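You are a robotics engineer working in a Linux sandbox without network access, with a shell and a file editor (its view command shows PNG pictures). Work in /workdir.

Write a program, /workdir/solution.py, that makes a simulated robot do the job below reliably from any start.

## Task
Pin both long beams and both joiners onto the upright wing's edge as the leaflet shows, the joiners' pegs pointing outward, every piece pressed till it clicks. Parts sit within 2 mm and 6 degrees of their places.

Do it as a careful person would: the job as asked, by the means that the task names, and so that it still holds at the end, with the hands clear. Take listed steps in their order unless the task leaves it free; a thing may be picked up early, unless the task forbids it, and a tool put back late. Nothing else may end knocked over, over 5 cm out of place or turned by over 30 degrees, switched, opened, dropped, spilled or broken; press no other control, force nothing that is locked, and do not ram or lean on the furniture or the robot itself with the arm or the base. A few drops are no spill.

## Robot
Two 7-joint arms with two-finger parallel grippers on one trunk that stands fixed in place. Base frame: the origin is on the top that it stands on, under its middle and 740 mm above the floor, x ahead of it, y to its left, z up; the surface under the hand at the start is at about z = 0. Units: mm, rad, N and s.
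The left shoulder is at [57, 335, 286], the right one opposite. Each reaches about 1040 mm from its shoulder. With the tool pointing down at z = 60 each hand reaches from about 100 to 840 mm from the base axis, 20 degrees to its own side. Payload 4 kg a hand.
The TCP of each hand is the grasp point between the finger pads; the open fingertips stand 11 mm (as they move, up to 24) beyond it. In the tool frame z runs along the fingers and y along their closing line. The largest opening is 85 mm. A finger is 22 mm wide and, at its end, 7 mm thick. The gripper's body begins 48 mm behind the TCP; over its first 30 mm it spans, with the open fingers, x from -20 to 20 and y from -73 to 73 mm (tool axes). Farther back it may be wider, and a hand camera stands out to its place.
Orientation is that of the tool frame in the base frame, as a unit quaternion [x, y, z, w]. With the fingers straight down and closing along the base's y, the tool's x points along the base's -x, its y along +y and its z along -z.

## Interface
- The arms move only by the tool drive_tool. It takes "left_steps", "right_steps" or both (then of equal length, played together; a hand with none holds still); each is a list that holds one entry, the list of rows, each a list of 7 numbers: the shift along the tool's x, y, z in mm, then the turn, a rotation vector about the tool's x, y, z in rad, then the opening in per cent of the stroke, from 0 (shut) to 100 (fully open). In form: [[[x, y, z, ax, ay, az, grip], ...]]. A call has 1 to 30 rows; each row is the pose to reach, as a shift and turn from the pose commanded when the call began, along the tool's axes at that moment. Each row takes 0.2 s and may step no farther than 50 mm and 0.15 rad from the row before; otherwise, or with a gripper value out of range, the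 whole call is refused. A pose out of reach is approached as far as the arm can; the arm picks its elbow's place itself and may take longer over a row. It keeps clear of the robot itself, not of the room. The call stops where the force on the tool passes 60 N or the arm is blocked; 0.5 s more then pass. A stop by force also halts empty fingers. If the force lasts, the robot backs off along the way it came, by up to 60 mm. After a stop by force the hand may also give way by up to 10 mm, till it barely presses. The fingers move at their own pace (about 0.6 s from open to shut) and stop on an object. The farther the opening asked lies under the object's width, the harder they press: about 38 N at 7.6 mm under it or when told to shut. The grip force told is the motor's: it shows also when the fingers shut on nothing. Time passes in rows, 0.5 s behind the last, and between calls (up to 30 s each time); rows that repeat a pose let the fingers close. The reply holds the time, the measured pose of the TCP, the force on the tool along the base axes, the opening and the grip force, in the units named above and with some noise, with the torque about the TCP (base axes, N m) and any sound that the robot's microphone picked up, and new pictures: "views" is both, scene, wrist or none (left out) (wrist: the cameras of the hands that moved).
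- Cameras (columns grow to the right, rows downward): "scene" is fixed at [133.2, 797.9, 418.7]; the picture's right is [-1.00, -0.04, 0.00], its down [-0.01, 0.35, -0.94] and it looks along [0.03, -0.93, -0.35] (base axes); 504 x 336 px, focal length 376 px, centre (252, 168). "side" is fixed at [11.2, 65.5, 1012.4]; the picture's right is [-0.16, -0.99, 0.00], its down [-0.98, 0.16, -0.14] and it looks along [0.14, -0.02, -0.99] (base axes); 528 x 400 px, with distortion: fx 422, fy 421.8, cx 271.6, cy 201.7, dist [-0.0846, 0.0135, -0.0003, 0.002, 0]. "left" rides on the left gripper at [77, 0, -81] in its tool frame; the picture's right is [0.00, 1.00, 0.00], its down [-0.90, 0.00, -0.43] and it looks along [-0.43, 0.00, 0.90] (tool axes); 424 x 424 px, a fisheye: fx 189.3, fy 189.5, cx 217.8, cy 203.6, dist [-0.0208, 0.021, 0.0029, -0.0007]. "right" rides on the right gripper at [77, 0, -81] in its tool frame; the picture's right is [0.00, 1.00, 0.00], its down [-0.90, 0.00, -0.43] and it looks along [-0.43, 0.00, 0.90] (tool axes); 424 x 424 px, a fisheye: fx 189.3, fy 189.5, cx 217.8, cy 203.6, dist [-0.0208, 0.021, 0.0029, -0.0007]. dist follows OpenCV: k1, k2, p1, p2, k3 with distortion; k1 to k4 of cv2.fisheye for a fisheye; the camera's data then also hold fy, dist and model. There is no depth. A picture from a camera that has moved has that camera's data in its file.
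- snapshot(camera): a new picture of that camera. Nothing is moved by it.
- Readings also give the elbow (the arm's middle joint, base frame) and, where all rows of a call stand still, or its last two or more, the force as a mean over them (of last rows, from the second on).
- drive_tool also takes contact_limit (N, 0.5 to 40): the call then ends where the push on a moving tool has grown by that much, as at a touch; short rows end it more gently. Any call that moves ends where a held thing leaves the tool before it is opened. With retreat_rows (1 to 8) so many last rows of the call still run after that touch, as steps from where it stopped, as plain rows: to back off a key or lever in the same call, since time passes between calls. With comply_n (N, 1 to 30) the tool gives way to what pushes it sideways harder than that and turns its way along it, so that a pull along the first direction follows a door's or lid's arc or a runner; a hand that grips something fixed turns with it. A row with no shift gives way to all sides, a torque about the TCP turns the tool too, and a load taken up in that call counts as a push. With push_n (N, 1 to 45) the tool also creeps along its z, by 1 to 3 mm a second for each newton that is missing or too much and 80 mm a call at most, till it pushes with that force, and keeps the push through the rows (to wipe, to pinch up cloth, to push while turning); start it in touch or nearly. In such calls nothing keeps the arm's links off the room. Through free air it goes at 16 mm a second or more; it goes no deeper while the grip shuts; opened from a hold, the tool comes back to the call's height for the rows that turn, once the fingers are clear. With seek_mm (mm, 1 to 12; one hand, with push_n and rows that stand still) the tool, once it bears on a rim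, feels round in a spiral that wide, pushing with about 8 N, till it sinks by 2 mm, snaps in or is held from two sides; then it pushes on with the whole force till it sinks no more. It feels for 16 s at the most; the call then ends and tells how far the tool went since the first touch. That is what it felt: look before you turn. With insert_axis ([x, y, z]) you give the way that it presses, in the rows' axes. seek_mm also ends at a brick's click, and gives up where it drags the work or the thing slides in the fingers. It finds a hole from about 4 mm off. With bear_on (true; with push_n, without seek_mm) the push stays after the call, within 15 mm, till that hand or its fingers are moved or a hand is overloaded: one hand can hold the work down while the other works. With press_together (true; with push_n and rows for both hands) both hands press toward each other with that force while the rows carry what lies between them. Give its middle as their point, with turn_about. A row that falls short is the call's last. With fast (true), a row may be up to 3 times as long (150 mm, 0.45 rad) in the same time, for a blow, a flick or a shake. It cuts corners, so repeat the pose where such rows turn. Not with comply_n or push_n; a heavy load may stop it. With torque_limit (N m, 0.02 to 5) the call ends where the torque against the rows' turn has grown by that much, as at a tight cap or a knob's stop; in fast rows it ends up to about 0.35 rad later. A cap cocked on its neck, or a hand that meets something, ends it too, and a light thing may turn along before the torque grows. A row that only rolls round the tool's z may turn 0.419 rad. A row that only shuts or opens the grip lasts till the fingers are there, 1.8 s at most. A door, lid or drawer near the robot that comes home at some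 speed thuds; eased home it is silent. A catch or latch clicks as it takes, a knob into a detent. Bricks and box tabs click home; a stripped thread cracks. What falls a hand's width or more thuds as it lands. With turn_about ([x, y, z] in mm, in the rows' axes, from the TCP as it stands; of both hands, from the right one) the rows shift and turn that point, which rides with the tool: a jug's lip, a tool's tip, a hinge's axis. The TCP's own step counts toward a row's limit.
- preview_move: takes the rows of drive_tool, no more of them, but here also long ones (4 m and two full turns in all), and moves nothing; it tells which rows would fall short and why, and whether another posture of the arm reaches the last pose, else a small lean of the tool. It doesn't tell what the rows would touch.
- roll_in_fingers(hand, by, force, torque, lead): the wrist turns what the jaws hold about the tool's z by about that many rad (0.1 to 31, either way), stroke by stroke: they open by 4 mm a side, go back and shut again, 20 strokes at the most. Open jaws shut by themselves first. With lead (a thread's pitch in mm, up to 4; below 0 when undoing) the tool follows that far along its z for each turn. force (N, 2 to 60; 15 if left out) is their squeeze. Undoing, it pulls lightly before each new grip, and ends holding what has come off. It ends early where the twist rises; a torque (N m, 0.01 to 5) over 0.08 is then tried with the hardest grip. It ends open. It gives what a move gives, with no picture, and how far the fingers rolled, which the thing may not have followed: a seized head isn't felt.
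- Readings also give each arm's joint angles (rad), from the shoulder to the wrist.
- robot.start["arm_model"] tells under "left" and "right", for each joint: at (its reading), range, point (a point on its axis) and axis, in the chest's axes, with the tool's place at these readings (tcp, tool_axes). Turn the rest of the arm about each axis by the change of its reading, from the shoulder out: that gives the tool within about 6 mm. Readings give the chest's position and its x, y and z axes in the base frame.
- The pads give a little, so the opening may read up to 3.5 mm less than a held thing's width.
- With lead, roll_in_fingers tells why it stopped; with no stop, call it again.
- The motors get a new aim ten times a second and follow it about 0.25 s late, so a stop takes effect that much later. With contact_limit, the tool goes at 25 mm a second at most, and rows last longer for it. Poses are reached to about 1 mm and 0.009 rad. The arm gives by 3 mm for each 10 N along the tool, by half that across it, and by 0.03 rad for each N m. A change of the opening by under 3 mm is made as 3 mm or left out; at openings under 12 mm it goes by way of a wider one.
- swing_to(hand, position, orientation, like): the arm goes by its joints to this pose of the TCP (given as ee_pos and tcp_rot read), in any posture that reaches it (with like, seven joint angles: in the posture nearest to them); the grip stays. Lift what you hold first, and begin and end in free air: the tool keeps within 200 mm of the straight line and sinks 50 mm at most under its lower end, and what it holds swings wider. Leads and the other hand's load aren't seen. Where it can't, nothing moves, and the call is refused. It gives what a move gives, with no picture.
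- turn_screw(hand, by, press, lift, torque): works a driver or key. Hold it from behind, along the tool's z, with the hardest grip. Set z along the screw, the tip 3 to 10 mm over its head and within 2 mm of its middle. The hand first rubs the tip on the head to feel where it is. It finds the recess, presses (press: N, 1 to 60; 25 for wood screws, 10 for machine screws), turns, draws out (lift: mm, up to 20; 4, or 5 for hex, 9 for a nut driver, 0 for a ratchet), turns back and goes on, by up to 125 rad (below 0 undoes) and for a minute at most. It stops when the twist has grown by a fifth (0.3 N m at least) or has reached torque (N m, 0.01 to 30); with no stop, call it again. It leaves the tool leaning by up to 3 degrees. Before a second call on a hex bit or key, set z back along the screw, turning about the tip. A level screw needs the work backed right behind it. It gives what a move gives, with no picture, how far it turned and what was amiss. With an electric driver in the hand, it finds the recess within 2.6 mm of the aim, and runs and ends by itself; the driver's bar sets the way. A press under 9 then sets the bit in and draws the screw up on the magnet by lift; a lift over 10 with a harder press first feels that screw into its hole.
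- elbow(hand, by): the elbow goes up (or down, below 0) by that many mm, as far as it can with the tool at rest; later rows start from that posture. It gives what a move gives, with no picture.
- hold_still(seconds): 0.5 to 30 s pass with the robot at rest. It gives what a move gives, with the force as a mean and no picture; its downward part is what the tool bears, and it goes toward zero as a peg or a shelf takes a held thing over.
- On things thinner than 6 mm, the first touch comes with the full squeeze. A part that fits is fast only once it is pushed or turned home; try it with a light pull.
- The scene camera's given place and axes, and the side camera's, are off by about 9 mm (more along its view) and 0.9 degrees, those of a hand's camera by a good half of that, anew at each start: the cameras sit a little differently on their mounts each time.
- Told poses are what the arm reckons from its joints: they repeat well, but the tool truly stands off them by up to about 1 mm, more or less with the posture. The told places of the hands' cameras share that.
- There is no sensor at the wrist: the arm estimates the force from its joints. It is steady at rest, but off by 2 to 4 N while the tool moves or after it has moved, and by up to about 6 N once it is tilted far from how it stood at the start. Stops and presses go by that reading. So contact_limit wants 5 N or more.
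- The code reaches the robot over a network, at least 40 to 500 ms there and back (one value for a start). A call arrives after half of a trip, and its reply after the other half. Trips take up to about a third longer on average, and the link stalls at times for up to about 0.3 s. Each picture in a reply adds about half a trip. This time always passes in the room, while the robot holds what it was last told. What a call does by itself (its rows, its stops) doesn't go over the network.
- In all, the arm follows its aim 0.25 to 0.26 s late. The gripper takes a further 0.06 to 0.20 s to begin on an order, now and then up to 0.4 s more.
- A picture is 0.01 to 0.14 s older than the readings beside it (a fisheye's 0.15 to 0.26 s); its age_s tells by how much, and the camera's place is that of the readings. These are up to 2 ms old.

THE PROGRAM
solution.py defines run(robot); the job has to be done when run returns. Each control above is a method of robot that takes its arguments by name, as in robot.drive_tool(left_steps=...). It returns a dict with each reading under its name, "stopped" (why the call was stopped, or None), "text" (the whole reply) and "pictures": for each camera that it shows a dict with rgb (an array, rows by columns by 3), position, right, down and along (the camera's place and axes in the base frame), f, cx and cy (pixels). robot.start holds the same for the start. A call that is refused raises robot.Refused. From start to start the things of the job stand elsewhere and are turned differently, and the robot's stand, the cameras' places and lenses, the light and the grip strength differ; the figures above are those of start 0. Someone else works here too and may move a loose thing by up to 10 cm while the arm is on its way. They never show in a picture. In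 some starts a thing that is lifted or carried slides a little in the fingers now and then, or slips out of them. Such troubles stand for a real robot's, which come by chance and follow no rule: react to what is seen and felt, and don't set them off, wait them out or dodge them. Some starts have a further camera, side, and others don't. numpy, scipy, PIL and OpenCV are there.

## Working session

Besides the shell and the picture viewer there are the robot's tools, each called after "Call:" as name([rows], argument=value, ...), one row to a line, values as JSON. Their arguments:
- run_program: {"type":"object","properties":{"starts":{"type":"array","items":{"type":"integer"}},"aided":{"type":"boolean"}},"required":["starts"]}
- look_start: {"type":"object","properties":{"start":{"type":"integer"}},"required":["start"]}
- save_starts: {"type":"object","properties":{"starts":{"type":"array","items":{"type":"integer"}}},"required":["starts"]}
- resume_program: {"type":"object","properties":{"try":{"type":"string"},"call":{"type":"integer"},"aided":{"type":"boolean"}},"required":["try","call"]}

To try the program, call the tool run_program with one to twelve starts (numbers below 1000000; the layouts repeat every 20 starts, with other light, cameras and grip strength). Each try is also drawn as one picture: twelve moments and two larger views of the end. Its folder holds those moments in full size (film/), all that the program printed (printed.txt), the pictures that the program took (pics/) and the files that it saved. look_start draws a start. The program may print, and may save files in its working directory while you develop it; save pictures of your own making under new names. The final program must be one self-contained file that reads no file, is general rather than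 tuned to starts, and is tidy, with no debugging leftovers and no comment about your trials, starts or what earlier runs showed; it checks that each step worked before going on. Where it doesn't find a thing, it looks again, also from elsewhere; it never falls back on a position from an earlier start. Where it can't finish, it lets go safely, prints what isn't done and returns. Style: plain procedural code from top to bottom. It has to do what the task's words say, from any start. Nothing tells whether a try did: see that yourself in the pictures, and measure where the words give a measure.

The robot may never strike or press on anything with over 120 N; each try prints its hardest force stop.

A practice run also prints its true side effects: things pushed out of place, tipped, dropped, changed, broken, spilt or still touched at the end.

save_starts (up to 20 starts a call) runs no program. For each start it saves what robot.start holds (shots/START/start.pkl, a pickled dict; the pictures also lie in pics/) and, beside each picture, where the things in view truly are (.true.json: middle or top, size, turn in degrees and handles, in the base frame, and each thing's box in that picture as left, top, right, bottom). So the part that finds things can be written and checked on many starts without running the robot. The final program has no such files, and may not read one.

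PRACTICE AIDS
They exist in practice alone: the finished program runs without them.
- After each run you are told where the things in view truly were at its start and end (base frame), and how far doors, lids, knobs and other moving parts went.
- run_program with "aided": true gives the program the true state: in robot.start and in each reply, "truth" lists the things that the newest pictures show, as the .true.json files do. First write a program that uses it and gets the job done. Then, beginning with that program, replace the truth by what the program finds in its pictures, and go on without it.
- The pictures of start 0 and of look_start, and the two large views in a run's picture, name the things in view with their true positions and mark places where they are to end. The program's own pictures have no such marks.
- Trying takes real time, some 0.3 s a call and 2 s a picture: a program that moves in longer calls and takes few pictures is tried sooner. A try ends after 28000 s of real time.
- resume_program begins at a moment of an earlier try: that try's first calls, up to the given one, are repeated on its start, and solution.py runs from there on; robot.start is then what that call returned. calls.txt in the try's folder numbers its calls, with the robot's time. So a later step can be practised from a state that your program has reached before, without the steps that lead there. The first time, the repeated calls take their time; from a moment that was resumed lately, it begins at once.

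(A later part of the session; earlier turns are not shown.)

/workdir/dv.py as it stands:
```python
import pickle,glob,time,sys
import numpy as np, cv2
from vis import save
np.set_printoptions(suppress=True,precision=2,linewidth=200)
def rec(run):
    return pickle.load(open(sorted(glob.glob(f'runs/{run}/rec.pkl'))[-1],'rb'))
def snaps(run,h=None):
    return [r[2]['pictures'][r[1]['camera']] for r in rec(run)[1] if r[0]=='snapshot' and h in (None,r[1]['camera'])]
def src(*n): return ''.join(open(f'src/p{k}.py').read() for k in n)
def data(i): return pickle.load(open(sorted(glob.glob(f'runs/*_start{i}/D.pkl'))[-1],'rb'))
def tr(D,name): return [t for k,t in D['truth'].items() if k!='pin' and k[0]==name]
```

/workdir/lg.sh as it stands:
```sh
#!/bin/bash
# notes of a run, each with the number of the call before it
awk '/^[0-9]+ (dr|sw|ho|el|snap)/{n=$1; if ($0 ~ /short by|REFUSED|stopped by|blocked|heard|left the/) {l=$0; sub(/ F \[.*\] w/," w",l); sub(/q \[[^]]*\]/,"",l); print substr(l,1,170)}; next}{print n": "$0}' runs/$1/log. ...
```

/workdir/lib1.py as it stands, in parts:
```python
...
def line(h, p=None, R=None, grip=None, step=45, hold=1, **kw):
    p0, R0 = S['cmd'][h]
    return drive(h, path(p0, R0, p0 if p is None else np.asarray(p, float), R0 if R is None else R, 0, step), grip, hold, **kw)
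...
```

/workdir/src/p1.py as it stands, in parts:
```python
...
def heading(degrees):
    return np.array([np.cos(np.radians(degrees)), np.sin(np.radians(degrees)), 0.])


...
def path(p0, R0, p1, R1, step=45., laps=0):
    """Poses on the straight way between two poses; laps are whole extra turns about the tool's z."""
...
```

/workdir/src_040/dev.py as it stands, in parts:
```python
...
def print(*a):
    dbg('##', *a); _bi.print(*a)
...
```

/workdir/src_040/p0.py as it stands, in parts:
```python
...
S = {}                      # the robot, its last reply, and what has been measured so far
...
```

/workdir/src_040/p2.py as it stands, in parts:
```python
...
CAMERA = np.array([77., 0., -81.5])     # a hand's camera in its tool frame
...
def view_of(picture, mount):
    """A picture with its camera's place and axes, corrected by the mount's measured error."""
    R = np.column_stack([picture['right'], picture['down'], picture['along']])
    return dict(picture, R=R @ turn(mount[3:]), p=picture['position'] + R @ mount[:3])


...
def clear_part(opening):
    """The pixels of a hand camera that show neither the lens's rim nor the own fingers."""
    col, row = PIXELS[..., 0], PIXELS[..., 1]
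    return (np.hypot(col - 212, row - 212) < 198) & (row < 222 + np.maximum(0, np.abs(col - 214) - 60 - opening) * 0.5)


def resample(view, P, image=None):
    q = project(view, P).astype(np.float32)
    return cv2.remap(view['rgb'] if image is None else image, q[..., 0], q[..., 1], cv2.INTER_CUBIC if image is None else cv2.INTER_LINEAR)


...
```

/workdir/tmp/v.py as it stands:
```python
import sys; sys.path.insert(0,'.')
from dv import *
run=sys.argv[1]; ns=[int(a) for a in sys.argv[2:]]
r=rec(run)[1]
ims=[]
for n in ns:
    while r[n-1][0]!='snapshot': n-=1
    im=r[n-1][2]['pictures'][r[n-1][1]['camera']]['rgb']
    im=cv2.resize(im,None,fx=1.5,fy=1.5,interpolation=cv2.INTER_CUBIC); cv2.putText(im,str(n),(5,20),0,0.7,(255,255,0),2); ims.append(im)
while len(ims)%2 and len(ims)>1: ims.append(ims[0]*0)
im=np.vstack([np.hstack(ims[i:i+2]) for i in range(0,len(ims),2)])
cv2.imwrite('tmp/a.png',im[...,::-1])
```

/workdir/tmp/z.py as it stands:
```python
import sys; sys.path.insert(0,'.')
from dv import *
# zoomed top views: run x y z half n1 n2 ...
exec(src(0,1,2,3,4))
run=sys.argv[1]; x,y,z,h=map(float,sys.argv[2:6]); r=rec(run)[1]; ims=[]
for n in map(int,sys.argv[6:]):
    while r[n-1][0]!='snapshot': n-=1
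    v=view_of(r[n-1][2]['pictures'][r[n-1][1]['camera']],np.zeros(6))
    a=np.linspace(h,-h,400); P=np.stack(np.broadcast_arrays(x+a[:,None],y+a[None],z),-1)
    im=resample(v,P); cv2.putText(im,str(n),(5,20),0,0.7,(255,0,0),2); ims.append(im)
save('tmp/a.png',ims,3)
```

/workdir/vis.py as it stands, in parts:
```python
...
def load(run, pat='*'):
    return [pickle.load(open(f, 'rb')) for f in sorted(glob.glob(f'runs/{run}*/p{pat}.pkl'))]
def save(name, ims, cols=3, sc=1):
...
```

```bash
cd /workdir && echo == 107; ./lg.sh 042_start107 | awk -F'[: ]' '$1>=396 && $1<=700' | grep -v -E "^[0-9]+: (fits|tray|held|others)" | cut -c1-150 | head -70; echo == 113;  ./lg.sh 042_start113 | awk -F'[: ]' '$1>=625 && $1<=700' | grep -v -E "^[0-9]+: (fits|tray)" | cut -c1-150 | head -20
```

```text
== 107
396: CK ===== the short pin right of the notch 396
410: pin short [152.6 361.1 3.8] [0.87 0.48 0.03] 0.9 [([152,361,3],-68,96)]
410: grip risk 1.39 side 129 pitch 40 open 23 [157.9 356.2 26.1]
410: elbow 33 [ 1.1 1.1 -0.7 1. 0.6 1.2 1. ]
412: elbow 33 [ 0.8 1.1 -0.7 1.1 -0.1 0.8 1.3]
418: touch True [0.1 0.5 0.1]
421: width 15.9
430: laid [330. -45. 1.]
430: elbow 106 [-0.5 1. -1.1 2.4 -0.9 -0.2 2.3]
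431: reseat -0.28 [-0.2 0.8 -0.7 2.4 1.1 -0.2 0.2] [ 0.6 0.5 0. 2.1 -0. 0.5 1. ] False
432: elbow 89 [-0.5 0.8 -1.1 2.4 1.2 0.1 0. ]
445: pin short [331.1 -41.6 21.2] [ 0.74 0.44 -0.51] 0.76 []
454: pin short [330.4 -51.7 3.4] [-0.98 0.15 -0.12] 0.72 [([330,-52,3],-106,96)]
466: pin short [290.8 362.1 4.1] [-0.78 0.62 -0.01] 0.97 [([290,362,3],-150,84)]
466: grip risk 0.26 side 51 pitch 20 open 22 [290. 362.7 27. ]
471: touch True [-0.3 0.4 -0.1]
474: width 15.9
474: reseat -0.01 [ 1.4 1. 0.3 1.1 -0.1 0.7 -0.3] [ 1.1 0.5 0. 2.2 0.9 0.4 -2.1] True
476 drR 825 8 [289.3,360.4,255.9] w 15.9 right hand out of reach,approached as far as the arm can: row 5 (row 5: joint 4 at its end (1 is at the shoul
477 drR 826 4 [288.4,359.8,259.1] w 15.9 q right hand out of reach,approached as far as the arm can: row 1 (row 1: joint 4 at its end (1 is at the sho
478 drR 828 4 [288.2,358.7,260.7] w 15.9 q right hand out of reach,approached as far as the arm can: row 1 (row 1: joint 4 at its end (1 is at the sho
487: laid [330. -45. 1.]
496: pin short [317.9 -43.8 3.4] [0.15 0.98 0.13] 0.97 [([317,-44,3],-5,84)]
496: grip risk 0.11 side -9 pitch 0 open 22 [310.9 -42.8 24.7]
502: touch True [-0. 0.4 -0.2]
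505: width 15.9
512: laid [330. 15. 1.]
521: pin short [337.3 15.9 3. ] [-0.16 0.97 0.17] 0.98 [([337,16,3],15,84)]
521: grip risk 0.00 side -81 pitch 0 open 12 [335.9 24.8 24.7]
526: touch True [0. 0.1 0.4]
529: width 6.3
529: reseat -0.08 [ 0.9 0.7 0. 1.8 -0. 0.6 -2.3] [ 0.8 0.9 0. 1.9 -1.6 0.9 2. ] True
539: meet [-0.1 0.6 4.5]
541: both 4.8 5.9
550: in hand [-0.3 -0.2] 0.94 [10.2 1.2] 0 0.98 4.8
561: edge [ 0.3 -0.1 0. ] [200.2 43.8 102. ] -90 0.73 0.72 0.72
567: down (0,0) [ 0.2 -0.4 5.6] [0.8 4.4 2.4] 4.8
576 drL 1002 2 [200.2,22.3,129] w 4.8 q heard: snap
576: pushed -1.6 [-0. -0.3 0.5] [0.8 3.4 6. ] 4.8
579: CK ===== the lower beam 579
585: edge [-0.3 0.3 0. ] [199.9 44.1 102. ] -89.9 0.67 0.66 0.66
588: rough [ 267. -209.8 20. ] -90 0.13
588: elbow 32 [ 0.8 0.7 -0.8 1.5 0.5 1.1 -0.4]
595: beam [ 266.4 -209.8 20. ] -90.4 0.25 True 0.72 [(B[267,-210,16],-90,0)]
595: grip risk 0.00 side -90 pitch 0 open 16 [ 266.5 -185.8 37.8]
602: width 7.8
609: down (0,0) [ 0.1 -0.1 1.4] [1.6 0.3 5.2] 7
618 drL 1061 2 [200.2,79.3,127.7] w 7 q heard: snap
618: pushed -7.2 [ 0.4 -0.8 0. ] [ 0.3 2.5 19.7] 7
621: CK ===== the right joiner 621
627: edge [0. 0. 0.] [199.9 44.1 110. ] -90 0.75 0.75 0.75
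630: rough [ 189.5 -243.8 12.5] -90 0.12
636: joiner [ 190. -241.9 20. ] -90.2 0.17 True 0.14 [(J[190,-246,16],-90,0)]
636: grip risk 0.00 side -90 pitch 0 open 16 [ 190. -241.9 37.8]
643: width 7
648: down (0,0) [ 0.7 -0.3 1.3] [-0.1 1.5 4.5] 7
655 drL 1110 2 [200.1,-23.9,128] w 7 q heard: snap
655: pushed -5.6 [ 0.3 -0.2 0.2] [ 0.4 5.3 14.7] 7
658: CK ===== the left short pin in the lower beam 658
679: pin short [ 174.6 139.1 -107.2] [-0.26 0.16 0.95] 0.63 []
690: elbow 42 [ 0.7 0.9 -0.8 1.6 0.7 1. 1. ]
694: pin short [219.2 154.4 18.3] [-0.15 -0.06 -0.99] 0.56 []
== 113
625: edge [0. 0.3 0. ] [250.5 -55.2 102. ] -90 0.67 0.67 0.67
628: rough [ 318.1 -310.4 20. ] -91.5 0.09
634: beam [ 316.9 -309.7 20. ] -90.7 0.22 True 0.88 [(B[316,-310,16],-90,0)]
634: grip risk 0.00 side -91 pitch 0 open 16 [ 317.2 -285.7 37.8]
641 drL 1265 5 [316.7,-286,68] w 0 q stopped in row 5 (left hand): the held thing left the tool; the commanded pose is now the measured one
641: TROUBLE a part has slipped from the fingers
647: edge [ 0.1 -0.1 0. ] [250.6 -55.3 102. ] -90.2 0.72 0.71 0.71
650: rough [ 316.4 -309.3 20. ] -91.5 0.09
656: beam [ 316.2 -309.2 20. ] -91.1 0.21 True 0.77 [(B[316,-309,16],-91,0)]
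656: grip risk 0.00 side -91 pitch 0 open 16 [ 316.6 -285.2 37.8]
663: width 7.3
669: down (0,0) [ 0.9 0.2 14.7] [ 2.4 0.7 -0.1] 7.3
669: pushed 14.7 [ 0.9 0.2 14.7] [ 2.4 0.7 -0.1] 7.3
673: down (0.9,0) [ 0.1 -0.8 1.6] [2.3 1.9 3.5] 7.3
683 drL 1338 2 [251,-19.7,127.6] w 7.3 q heard: snap
683: pushed -8 [ 0.1 -0.5 -0. ] [ 2.6 6.2 18.2] 7.3
686: CK ===== the right joiner 686
692: edge [-0.2 -0.4 0. ] [250.4 -55.7 110. ] -90.5 0.7 0.69 0.68
695: rough [ 240.8 -341.1 20. ] -90 0.12
```

```bash
cd /workdir && ./lg.sh 042_start107 | awk -F'[: ]' '$1>=279 && $1<=396' | grep -E "pin short|tray|laid" | cut -c1-150;  ./lg.sh 042_start107 | awk -F'[: ]' '$1>=658 && $1<=1800' | grep -E "pin short.*\(|tray|TROUBLE|grip" | cut -c1-150 | head -40; grep -E "^(89[89]|90[0-4]) " runs/042_start119/log.txt | cut -c1-130; ./lg.sh 042_start119 | awk -F'[: ]' '$1>=415 && $1<=690' | grep -E "joiner|grip|pin short" | cut -c1-150
```

```text
288: tray (array([219.38500292,273.14861132,19. ]),(-90.69999999999999)) 0.8976064
297: pin short [230.3 318.9 9.2] [-0.68 0.73 0.04] 0.97 [([230,319,8],24,96)]
306: pin short [230.5 319.1 8.5] [-0.67 0.73 0.14] 0.96 [([230,319,8],24,96)]
322: laid [330. -45. 1.]
327: tray (array([219.68500292,276.14861132,19. ]),(-90.39999999999999)) 0.9138521
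336: pin short [211.8 279.7 10.3] [-0.98 0.19 -0.05] 0.94 [([212,280,8],-112,96)]
665: tray (array([218.68500292,275.84861132,19. ]),(-89.69999999999999)) 0.89157456
718: pin short [333.2 -45.8 6.9] [ 0.74 0.55 -0.38] 0.76 [([333,-43,3],84,96)]
773: TROUBLE no short pin is to be found
776: tray (array([219.18500292,275.64861132,19. ]),(-89.69999999999999)) 0.8961025
840: pin short [333.2 -46. 5.3] [ 0.77 0.57 -0.29] 0.75 [([333,-43,3],84,96),([331,-50,3],-120,96)]
930: tray (array([218.88500292,275.64861132,19. ]),(-89.69999999999999)) 0.89795333
1060: pin short [330.9 -49.9 2.6] [-0.99 0.13 0.04] 0.69 [([331,-50,3],-120,96)]
1136: TROUBLE no short pin is to be found
1143: tray (array([218.88500292,275.84861132,19. ]),(-89.69999999999999)) 0.8862222
1218: pin short [332.4 -45.5 4.4] [-0.84 -0.53 0.15] 0.76 [([333,-43,3],84,96),([331,-50,3],-120,96)]
1218: grip risk 0.00 side 32 pitch 0 open 12 [324.8 -50.3 24.7]
1230: tray (array([218.68500292,275.34861132,19. ]),(-89.69999999999999)) 0.9209185
1242: pin short [332. -45.6 5.2] [ 0.82 0.57 -0.09] 0.71 [([333,-43,3],83,96),([331,-50,3],-74,84)]
1314: tray (array([218.68500292,275.54861132,19. ]),(-89.69999999999999)) 0.89602286
1413: pin short [330.5 -49. 7.3] [0.76 0.14 0.63] 0.72 [([331,-50,3],-74,84)]
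1492: TROUBLE no short pin is to be found
1499: tray (array([219.18500292,275.74861132,19. ]),(-89.69999999999999)) 0.8954018
1570: pin short [332.9 -45.9 5.6] [ 0.75 0.59 -0.3 ] 0.74 [([333,-43,3],83,96),([331,-50,3],-74,84)]
1662: tray (array([218.48500292,275.74861132,19. ]),(-89.69999999999999)) 0.8857698
1746: pin short [330.7 -49.9 2.4] [ 0.98 -0.1 -0.15] 0.69 [([331,-50,3],-74,84)]
898 snap left
899 drL 1540 6 [251.1, -266.9, 58.2] F [0.5, -2.0, -1.5] w 14.7 q   
900 drL 1541 2 [251.2, -267.7, 46.3] F [0.7, -0.6, -1.5] w 14.7 q   
901 hoR 1542 0 [308.6, -583.1, 354.2] F [0.4, -1.3, 2.3] w 14.1 q [-0.7, 0.1, 0.1, 1.6, -0.0, 1.4, 0.0]  
902 drL 1543 6 [251.0, -267.2, 38.0] F [0.2, -1.3, 0.8] w 14.7 q  {'contact_limit': 6} stopped in row 6 (left hand): the force on 
903 drL 1544 2 [252.1, -267.3, 38.9] F [-0.2, -2.3, -0.8] w 14.7 q   
904 drL 1546 4 [251.5, -267.7, 60.0] F [-1.2, 0.0, -2.4] w 14.7 q   
431: pin short [255.7 113.6 8.2] [ 0.2 0.97 -0.15] 0.95 [([256,114,8],-35,84)]
440: pin short [225.9 123.1 7.1] [-0.97 0.19 0.14] 0.95 [([226,123,8],-79,84)]
440: grip risk 0.08 side -1 pitch 0 open 14 [226.9 123.1 29.7]
467: pin short [255.6 113.9 7.9] [ 0.2 0.97 -0.12] 0.95 [([256,114,8],-35,84)]
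488: pin short [251.7 113. 8.2] [ 0.2 0.97 -0.14] 0.93 [([252,113,8],-35,84)]
512: pin short [240.5 115.2 7.4] [ 0.97 0.25 -0.04] 0.87 [([241,115,8],-71,96)]
512: grip risk 0.18 side 94 pitch 0 open 23 [240.6 114.2 29.7]
537: pin short [121.7 121.8 2.5] [ 0.97 0.21 -0.11] 0.97 [([121,122,3],-84,84)]
537: grip risk 0.00 side -168 pitch 0 open 12 [130.5 123.7 24.7]
617: grip risk 0.00 side -90 pitch 0 open 16 [ 276.9 -285.5 37.8]
646: CK ===== the right joiner 646
663: joiner [ 240. -341.6 20. ] -90 0.16 True 0.17 [(J[240,-346,16],-90,0)]
663: grip risk 0.00 side -90 pitch 0 open 16 [ 240. -341.6 37.8]
```

```bash
cd /workdir && python tmp/v.py 042_start107 445 454 662 772 && cp tmp/a.png tmp/b.png && python tmp/z.py 042_start119 270 -300 12 90 610 616 656 663 846 898
```

```text
(no output)
```

View /workdir/tmp/b.png

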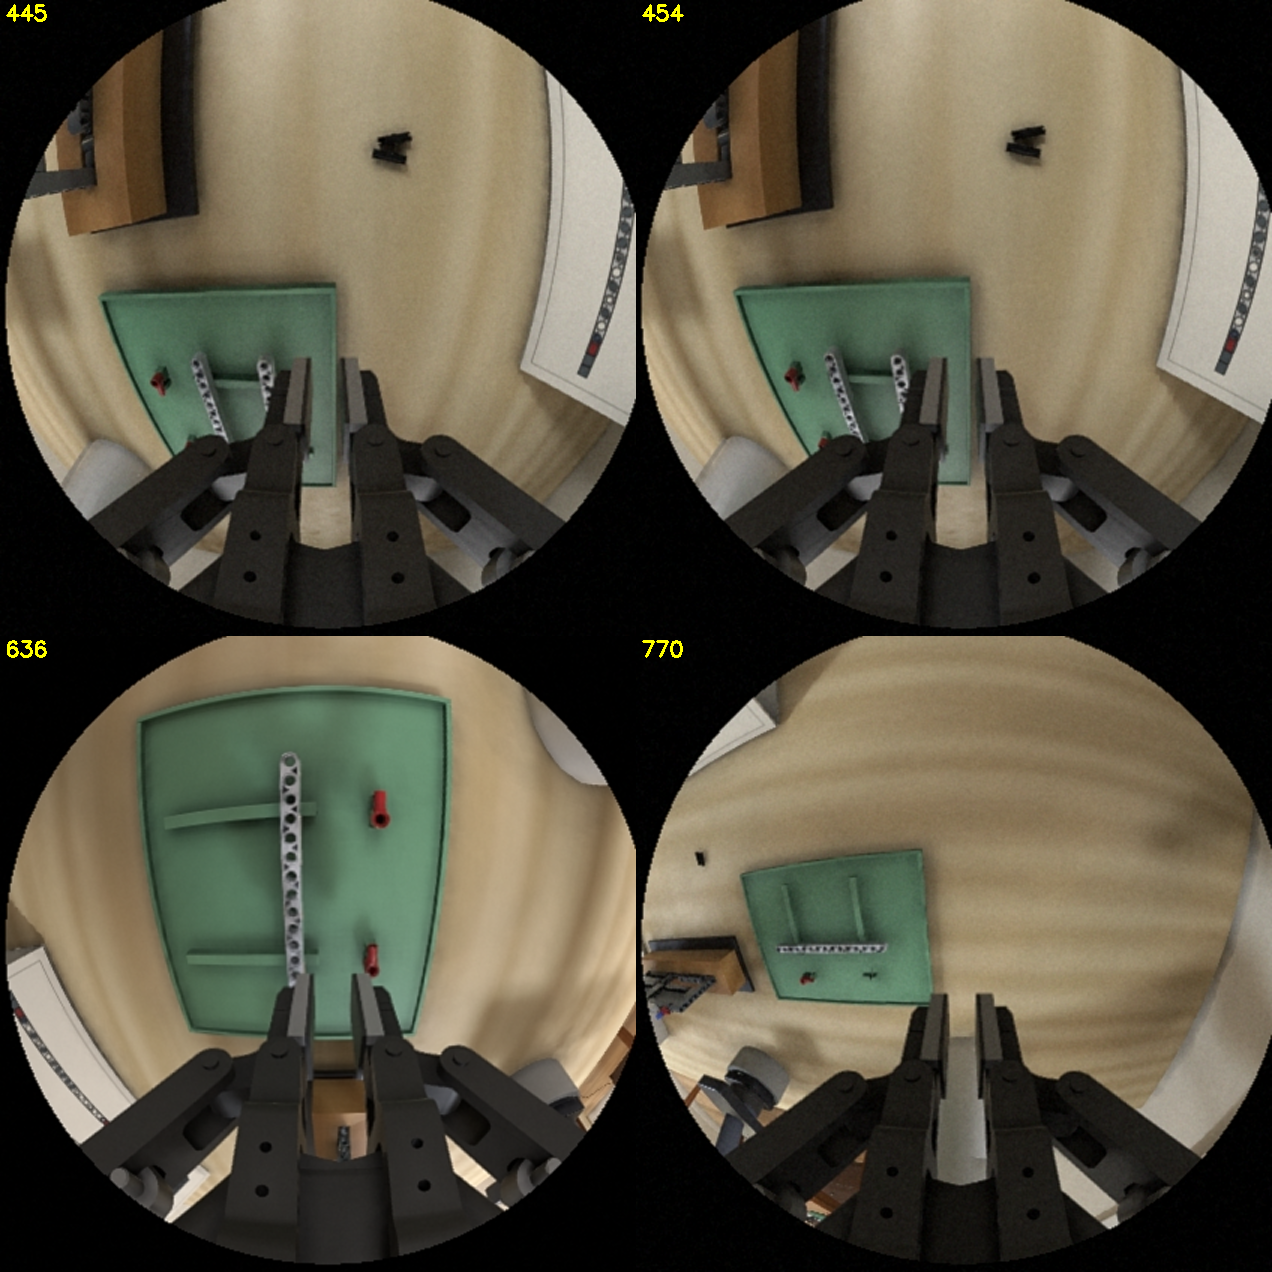

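View /workdir/tmp/a.png

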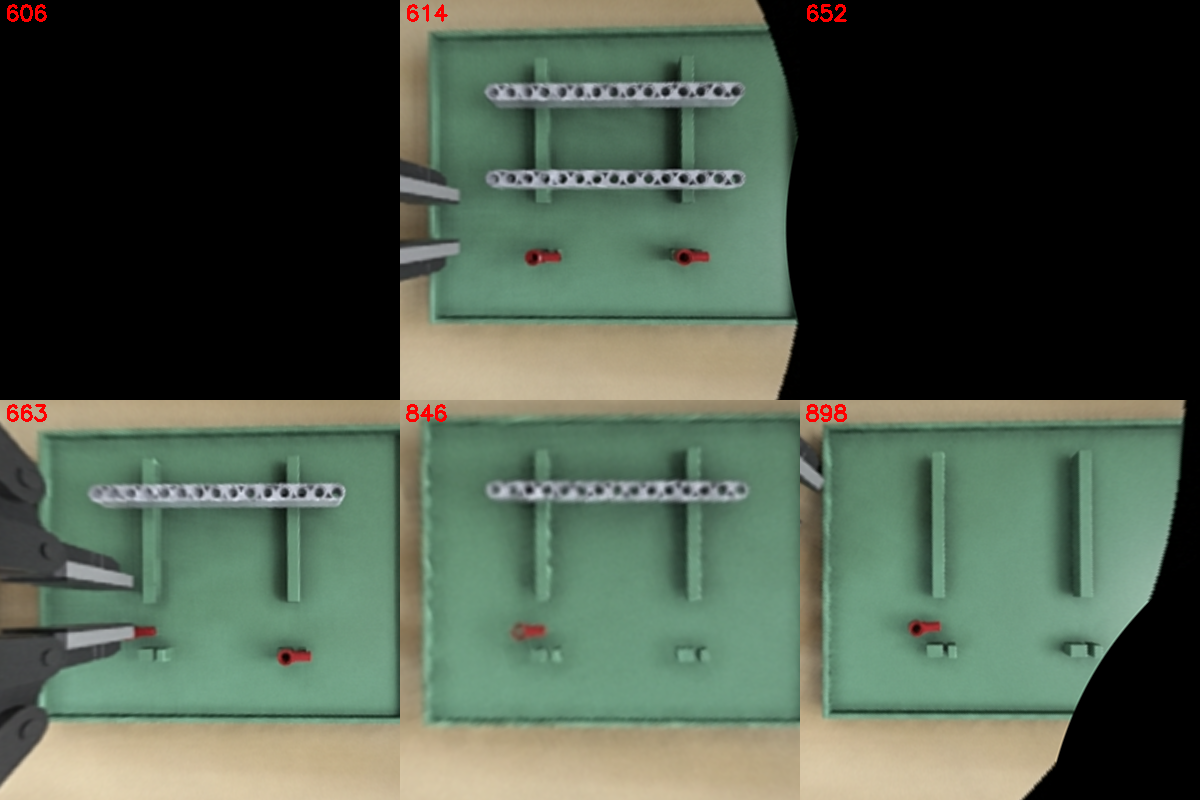

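```bash
cd /workdir && cat > tmp/mv.py <<'EOF'
import sys, glob, pickle, numpy as np
for d in sorted(glob.glob('runs/03[1-6]_start*')+glob.glob('runs/04[02]_start*')):
    try: st,r=pickle.load(open(d+'/rec.pkl','rb'))
    except Exception: continue
    if 'truth' not in st or len(r)<300: continue
    known=[]; out=[]; low=[]
    for n,(name,kw,rep) in enumerate([('snapshot',{},st)]+r):
        if not isinstance(rep,dict): continue
        for h in ('left','right'):
            if h+'_ee_pos' in rep: low.append((n,*rep[h+'_ee_pos']))
        if name!='snapshot': continue
        for t in rep.get('truth',[]):
            c=np.array(t['centre'],float); nm=t['name']
            if c[2]>30 and ('pin'in nm or 'joiner' in nm or 'long beam' in nm) and 'tray' not in nm: continue
            same=[k for k in known if k[0]==nm]
            if any(np.linalg.norm(k[1]-c)<2.5 for k in same): continue
            cap={'long pin':2,'short pin':4,'long beam':2,'joiner':2}.get(nm,1)
            L=np.array(low); 
            if len(same)>=cap:
                rad=130 if 'tray' in nm or 'wing' in nm or 'holder' in nm else 75 if 'beam' in nm else 30
                last=max(k[2] for k in same)
                near=L[(L[:,3]<(140 if 'wing' in nm or 'holder' in nm else 50))&(np.linalg.norm(L[:,1:3]-c[:2],axis=1)<rad)&(L[:,0]>n-150)]
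                if not len(near): out.append('%d %s %s y%s t%s from %s'%(n,nm,c.astype(int).tolist(),t['yaw'],t['tilt'],min(same,key=lambda k:np.linalg.norm(k[1]-c))[1].astype(int).tolist()))
            known.append((nm,c,n))
    print(d[5:],len(r),'|'.join(out[:4]))
EOF
python tmp/mv.py; python - <<'EOF'
import pickle
st,r=pickle.load(open('/workdir/runs/042_start119/rec.pkl','rb'))
print([t for t in st['truth'] if 'tray' in t['name'] or 'beam' in t['name']])
for n in range(600,670):
    if r[n][0]=='snapshot': print(n+1,[(t['name'][:6],t['centre'],t['yaw'],t['tilt']) for t in r[n][2]['truth'] if 'joiner' in t['name']])
    elif 'left_steps' in r[n][1] and 615<n<627: print(n+1, r[n][2]['left_ee_pos'], r[n][2]['left_gripper_width'])
EOF
```

```text
031_start0 832 309 short pin [286, 142, 3] y-42.0 t96 from [286, 149, 7]
031_start3 1207 96 short pin [273, 124, 8] y-30.0 t84 from [273, 121, 8]|96 short pin [223, 111, 8] y-70.0 t96 from [223, 108, 8]
031_start4 1238 
032_start1 885 96 short pin [233, 172, 8] y-130.0 t84 from [229, 168, 8]|121 short pin [303, 280, 3] y-158.0 t84 from [288, 270, 3]|173 short pin [239, 329, 3] y-169.0 t96 from [238, 324, 3]
032_start3 1082 197 short pin [316, 162, 8] y-94.0 t84 from [317, 149, 8]|239 short pin [315, 174, 8] y-95.0 t84 from [316, 162, 8]
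032_start4 1484 116 short pin [264, 339, 8] y7.0 t96 from [266, 341, 8]|230 short pin [238, 252, 8] y170.0 t84 from [240, 255, 8]|238 long beam [272, -155, 16] y-90.0 t0 from [276, -160, 16]|238 long beam [312, -155, 16] y-90.0 t0 from [316, -160, 16]
032_start5 855 76 long pin [256, 174, 8] y1.0 t93 from [265, 202, 8]
032_start6 817 
032_start7 919 111 short pin [233, 331, 8] y-2.0 t96 from [230, 319, 8]|111 short pin [216, 289, 8] y-110.0 t96 from [212, 277, 8]|231 short pin [293, 363, 3] y-158.0 t84 from [290, 362, 3]|231 short pin [220, 291, 8] y-110.0 t96 from [216, 289, 8]
032_start8 1008 74 short pin [277, 256, 8] y73.0 t84 from [298, 212, 8]
033_start13 1829 705 short pin [241, 259, 8] y37.0 t84 from [218, 255, 12]
033_start15 1316 309 long pin [56, 117, 3] y119.0 t93 from [113, 151, 3]|755 short pin [280, 344, 8] y38.0 t96 from [321, 343, 8]|800 short pin [251, 210, 8] y51.0 t84 from [290, 207, 8]|1081 short pin [337, 176, 3] y88.0 t84 from [349, 197, 3]
033_start18 546 169 long pin [215, 154, 8] y0.0 t93 from [190, 210, 8]|397 short pin [230, 96, 8] y-97.0 t96 from [230, 93, 8]|418 short pin [207, 153, 8] y37.0 t96 from [183, 140, 8]|418 short pin [167, 10, 3] y-114.0 t96 from [214, 86, 8]
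033_start19 1004 
033_start3 954 
033_start4 909 611 short pin [260, 262, 8] y18.0 t84 from [240, 255, 8]
033_start7 623 405 short pin [211, 226, 8] y-13.0 t84 from [212, 277, 8]
033_start9 953 524 joiner [277, -291, 8] y126.0 t90 from [240, -276, 16]|524 joiner [252, -349, 16] y-93.0 t0 from [240, -346, 16]|586 short pin [158, 226, 3] y-34.0 t96 from [154, 167, 3]
034_start15 364 
035_start10 804 
035_start11 1844 662 short pin [146, 120, 3] y-22.0 t96 from [167, 121, 12]
035_start18 1036 97 long pin [177, 102, 8] y53.0 t93 from [179, 97, 8]|97 short pin [229, 96, 8] y-92.0 t96 from [230, 93, 8]|97 short pin [185, 139, 8] y-78.0 t96 from [185, 136, 8]|172 long pin [226, -4, 20] y3.0 t0 from [179, 97, 8]
035_start2 1389 145 short pin [214, 191, 8] y74.0 t96 from [230, 216, 8]|1215 joiner [162, 64, 4] y-130.0 t11 from [190, -276, 16]
035_start7 1353 767 short pin [325, 303, 3] y74.0 t96 from [290, 362, 3]
035_start9 1739 787 joiner [74, -129, 4] y58.0 t169 from [127, -138, 4]
036_start11 869 
036_start12 852 
036_start14 1672 
036_start16 862 325 short pin [317, 189, 3] y-131.0 t96 from [300, 180, 3]
036_start17 949 97 long pin [183, 326, 3] y36.0 t93 from [226, 257, 8]|97 short pin [312, 283, 8] y-40.0 t96 from [311, 279, 8]|97 short pin [232, 298, 8] y26.0 t84 from [232, 293, 8]
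036_start18 424 242 long pin [16, -190, 3] y-99.0 t93 from [179, 97, 8]|242 short pin [230, 98, 8] y-94.0 t96 from [230, 93, 8]|242 short pin [185, 141, 8] y-79.0 t96 from [185, 136, 8]
036_start2 842 329 short pin [254, 253, 8] y-114.0 t96 from [254, 249, 8]
036_start9 839 
040_start101 938 99 short pin [238, 330, 3] y174.0 t96 from [238, 324, 3]|99 short pin [233, 173, 8] y-112.0 t84 from [229, 168, 8]
040_start103 1005 206 short pin [219, 110, 8] y-79.0 t92 from [223, 108, 8]|252 short pin [311, 151, 8] y-94.0 t84 from [317, 149, 8]|278 short pin [311, 154, 8] y-95.0 t84 from [311, 151, 8]
040_start107 3587 97 long pin [261, 281, 8] y115.0 t93 from [260, 276, 8]|97 short pin [229, 325, 8] y-102.0 t96 from [230, 319, 8]|97 short pin [212, 281, 8] y-108.0 t96 from [212, 277, 8]|2656 wing leaflet [542, 46, 133] y-81.0 t0 from [516, 39, 133]
040_start114 852 380 short pin [238, 325, 3] y-35.0 t96 from [291, 289, 3]
040_start115 893 99 short pin [292, 204, 8] y-91.0 t84 from [290, 207, 8]|218 short pin [307, 224, 8] y-76.0 t96 from [306, 221, 8]|218 short pin [293, 208, 8] y-65.0 t84 from [290, 207, 8]|266 short pin [319, 348, 8] y138.0 t84 from [321, 343, 8]
040_start118 1415 97 short pin [230, 96, 8] y-102.0 t96 from [230, 93, 8]|97 short pin [186, 140, 8] y-79.0 t96 from [185, 136, 8]|407 long pin [155, -299, -737] y-72.0 t93 from [179, 97, 8]|407 short pin [234, 99, 8] y111.0 t96 from [230, 96, 8]
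040_start119 2432 269 long pin [456, -141, 3] y24.0 t93 from [344, 125, 3]
040_start18 1126 97 long pin [177, 101, 8] y50.0 t93 from [179, 97, 8]|97 short pin [184, 139, 8] y-77.0 t96 from [185, 136, 8]|270 short pin [221, 124, 8] y-11.0 t96 from [230, 93, 8]|297 short pin [221, 127, 8] y-89.0 t96 from [221, 124, 8]
042_start107 3663 327 short pin [212, 280, 8] y-112.0 t96 from [212, 277, 8]
042_start113 1008 95 short pin [233, 252, 8] y168.0 t96 from [218, 255, 12]|551 short pin [276, 202, 8] y163.0 t84 from [234, 218, 8]
042_start118 919 
042_start119 3436 
042_start207 1605 456 short pin [120, 426, 3] y-89.0 t96 from [152, 361, 3]
042_start215 1854 211 short pin [292, 201, 8] y-66.0 t84 from [290, 207, 8]|260 short pin [322, 340, 8] y31.0 t96 from [321, 343, 8]
042_start218 1077 290 short pin [353, 74, 3] y63.0 t84 from [291, 45, 3]
042_start219 965 654 short pin [281, 250, 8] y134.0 t96 from [276, 247, 8]
[{'name': 'long beam', 'centre': [277.0, -310.0, 16.0], 'size': [119.0, 7.0, 8.0], 'yaw': -90.0, 'tilt': 0, 'foot_top_z': [12.0, 20.0]}, {'name': 'long beam', 'centre': [317.0, -310.0, 16.0], 'size': [119.0, 7.0, 8.0], 'yaw': -90.0, 'tilt': 0, 'foot_top_z': [12.0, 20.0]}, {'name': 'beam tray', 'centre': [280.0, -310.0, 7.0], 'size': [190.0, 150.0, 14.0], 'yaw': -90.0, 'tilt': 0, 'foot_top_z': [0.0, 14.0]}, {'name': 'pin tray', 'centre': [270.0, 180.0, 10.0], 'size': [170.0, 120.0, 19.0], 'yaw': -90.0, 'tilt': 0, 'foot_top_z': [0.0, 19.0]}]
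603 [('joiner', [240.0, -276.0, 16.0], -90.0, 0)]
606 []
611 [('joiner', [240.0, -276.0, 16.0], -90.0, 0), ('joiner', [240.0, -346.0, 16.0], -90.0, 0)]
614 [('joiner', [240.0, -276.0, 16.0], -90.0, 0), ('joiner', [240.0, -346.0, 16.0], -90.0, 0)]
617 [('joiner', [240.0, -276.0, 16.0], -90.0, 0), ('joiner', [240.0, -346.0, 16.0], -90.0, 0)]
618 [276.2, -285.4, 65.5] 16.0
619 [276.6, -285.1, 53.5] 16.0
621 [276.6, -285.4, 37.4] 16.0
623 [276.6, -285.5, 37.8] 7.7
624 [276.6, -285.7, 67.6] 7.0
625 [276.7, -285.5, 190.4] 7.0
626 [250.5, -18.6, 189.9] 7.0
627 [250.7, -19.1, 160.2] 7.0
649 [('joiner', [240.0, -276.0, 16.0], -90.0, 0)]
652 []
657 [('joiner', [240.0, -276.0, 16.0], -90.0, 0), ('joiner', [240.0, -346.0, 16.0], -90.0, 0)]
660 [('joiner', [240.0, -276.0, 16.0], -90.0, 0), ('joiner', [240.0, -346.0, 16.0], -90.0, 0)]
663 [('joiner', [251.0, -267.0, 9.0], -88.0, 11), ('joiner', [240.0, -346.0, 16.0], -90.0, 0)]
```

```bash
cd /workdir && cat > tmp/ld.py <<'EOF'
import sys; sys.path.insert(0,'.')
from dv import *
import pickle, time, glob
exec(src(0,1,2,3,4,5,6,7))
def dbg(*a): pass
def truth(*a): return []
def load(run,ck=None):
    f=sorted(glob.glob('runs/%s/ck_*.pkl'%run),key=lambda s:int(s.split('_')[-1][:-4]))
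    f=[x for x in f if ck is None or int(x.split('_')[-1][:-4])<=ck][-1]
    S.clear(); S.update(pickle.load(open(f,'rb'))[0]); S['loose']=[]
    return rec(run)[1]
def vw(r,n):
    while r[n-1][0]!='snapshot': n-=1
    h=r[n-1][1]['camera']; pic=r[n-1][2]['pictures'][h]; rep=r[n-2][2]
    p=np.array(rep[h+'_ee_pos']); R=Rotation.from_quat(rep[h+'_tcp_rot']).as_matrix()
    v=view_of(dict(pic,position=p+R@CAMERA,clear=clear_part(rep[h+'_gripper_width']),tool=(p,R)),S['mount'][h]); v['truth']=r[n-1][2].get('truth',[]); v['n']=n
    return v
EOF
cat > tmp/g5.py <<'EOF'
exec(open('tmp/ld.py').read())
r=load('042_start119')
ims=[]
for n in (890,895,898,907):
    v=vw(r,n); print(v['p'].round(),[t for t in v['truth'] if 'tray' in t['name']][:1])
    a=np.arange(-100,100,0.3); b=np.arange(80,-80,-0.3)
    P=np.array([280,-310,12.])+a[None,:,None]*heading(-90)+b[:,None,None]*heading(0)
    im=resample(v,P).copy()
    for k in range(-100,101,10):
        c=int((k+100)/0.3); cv2.line(im,(c,0),(c,8+8*(k%50==0)),(255,0,0),1)
        c=int((80-k)/0.3); cv2.line(im,(0,c),(8+8*(k%50==0),c),(255,0,0),1)
    ims.append(im)
save('tmp/a.png',ims,2)
EOF
python tmp/g5.py
```

```text
[ 270. -316.  229.] [{'name': 'beam tray', 'centre': [280.0, -310.0, 7.0], 'size': [190.0, 150.0, 14.0], 'yaw': -90.0, 'tilt': 0, 'foot_top_z': [0.0, 14.0]}]
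[ 237. -279.  135.] [{'name': 'beam tray', 'centre': [280.0, -310.0, 7.0], 'size': [190.0, 150.0, 14.0], 'yaw': -90.0, 'tilt': 0, 'foot_top_z': [0.0, 14.0]}]
[ 271. -275.  135.] [{'name': 'beam tray', 'centre': [280.0, -310.0, 7.0], 'size': [190.0, 150.0, 14.0], 'yaw': -90.0, 'tilt': 0, 'foot_top_z': [0.0, 14.0]}]
[ 271. -266.  230.] [{'name': 'beam tray', 'centre': [280.0, -310.0, 7.0], 'size': [190.0, 150.0, 14.0], 'yaw': -90.0, 'tilt': 0, 'foot_top_z': [0.0, 14.0]}]
```

View /workdir/tmp/a.png

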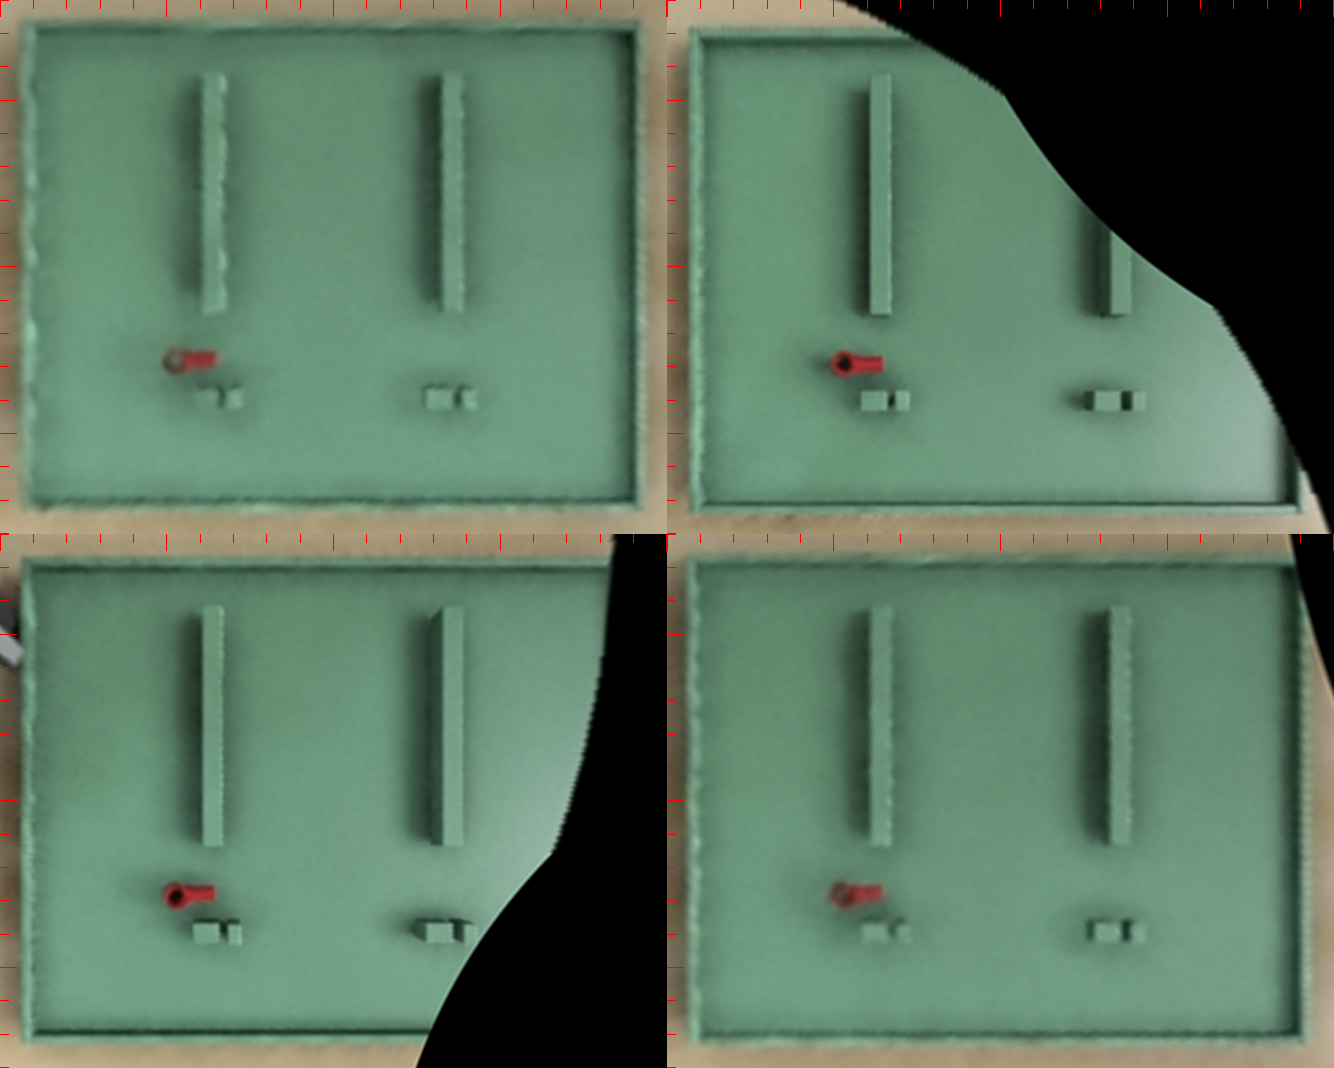

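```bash
cd /workdir && grep -h "^edge" runs/03[56]_*/log.txt runs/04[02]_*/log.txt | sed 's/\[/ /g; s/\]/ /g; s/np.float[0-9]*//g; s/[()]//g' | awk '{z=$7; n[z]++; if(!(z in mn)||$10<mn[z])mn[z]=$10; s[z]+=$10; d=$11-$10; if(d>0.02||$10<0.55||($2*$2+$3*$3>9)) print} END{for(z in n)print z,n[z],mn[z],s[z]/n[z]}' | cut -c1-100 | tail -30; python tmp/z.py 042_start215 250 50 110 90 995 998
```

```text
edge   0.5 -0.4  0.     199.8 -106.   110.   -90.2 0.61 0.61 0.65
edge  0.1 0.3 0.     199.6 -105.7  110.   -90.2 0.6 0.59 0.61
edge  -0.1 -0.1  0.     199.5 -105.8  110.   -90.2 0.6 0.59 0.61
edge  0.1 0.6 0.    249.4 -54.4 110.   -89.6 0.55 0.54 0.54
edge   0.  -0.3  0.    249.4 -54.7 110.   -89.6 0.55 0.53 0.54
edge  -0.1  0.   0.    249.3 -54.7 110.   -89.6 0.55 0.54 0.54
edge   0.  -0.2  0.    249.3 -55.1 110.   -89.6 0.55 0.54 0.56
edge  0. 0. 0.    199.6 -106.2  110.   -90.2 0.61 0.61 0.64
edge   0.2 -0.1  0.     199.8 -106.3  110.   -90.0 0.58 0.57 0.6
edge  -1.3 -4.   0.    248.4 -60.1 110.   -89.6 0.66 0.65 0.65
edge  -0.2  0.1  0.    249.1 -54.7 110.   -89.6 0.55 0.54 0.54
edge  0.1 0.3 0.    249.2 -54.4 110.   -89.6 0.54 0.53 0.53
edge   0.1 -0.1  0.    249.3 -54.5 110.   -89.6 0.54 0.54 0.54
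edge  -1.9  3.3  0.    198.1  47.9 118.   -90.8 0.77 0.76 0.75
edge  0.  0.2 0.     199.9 -106.6  110.   -90.0 0.6 0.59 0.63
edge  -0.1  0.   0.     199.8 -106.6  110.   -90.0 0.6 0.61 0.63
edge  -0.2  0.4  0.     199.7 -106.2  110.   -89.6 0.61 0.61 0.64
edge  0.3 0.1 0.     199.9 -106.1  110.   -90.0 0.59 0.57 0.61
edge   0.  -0.2  0.     200.  -106.3  110.   -89.8 0.6 0.6 0.62
edge  0.  0.3 0.    250.5 -55.3 110.   -90.0 0.64 0.63 0.65
edge  -7.7 -0.6  0.    242.7 -56.  118.   -91.4 0.74 0.28 0.7
edge  -0.5  0.   0.    250.4  43.3 110.   -90.0 0.62 0.62 0.66
edge   0.4 -0.1  0.    250.8  43.2 110.   -90.0 0.63 0.62 0.64
edge   0.  16.4  0.    250.8  59.6 110.   -90.0 0.66 0.61 0.66
118. 42 0.28 0.743095
110. 128 0.53 0.6475
102. 135 0.63 0.735333
```

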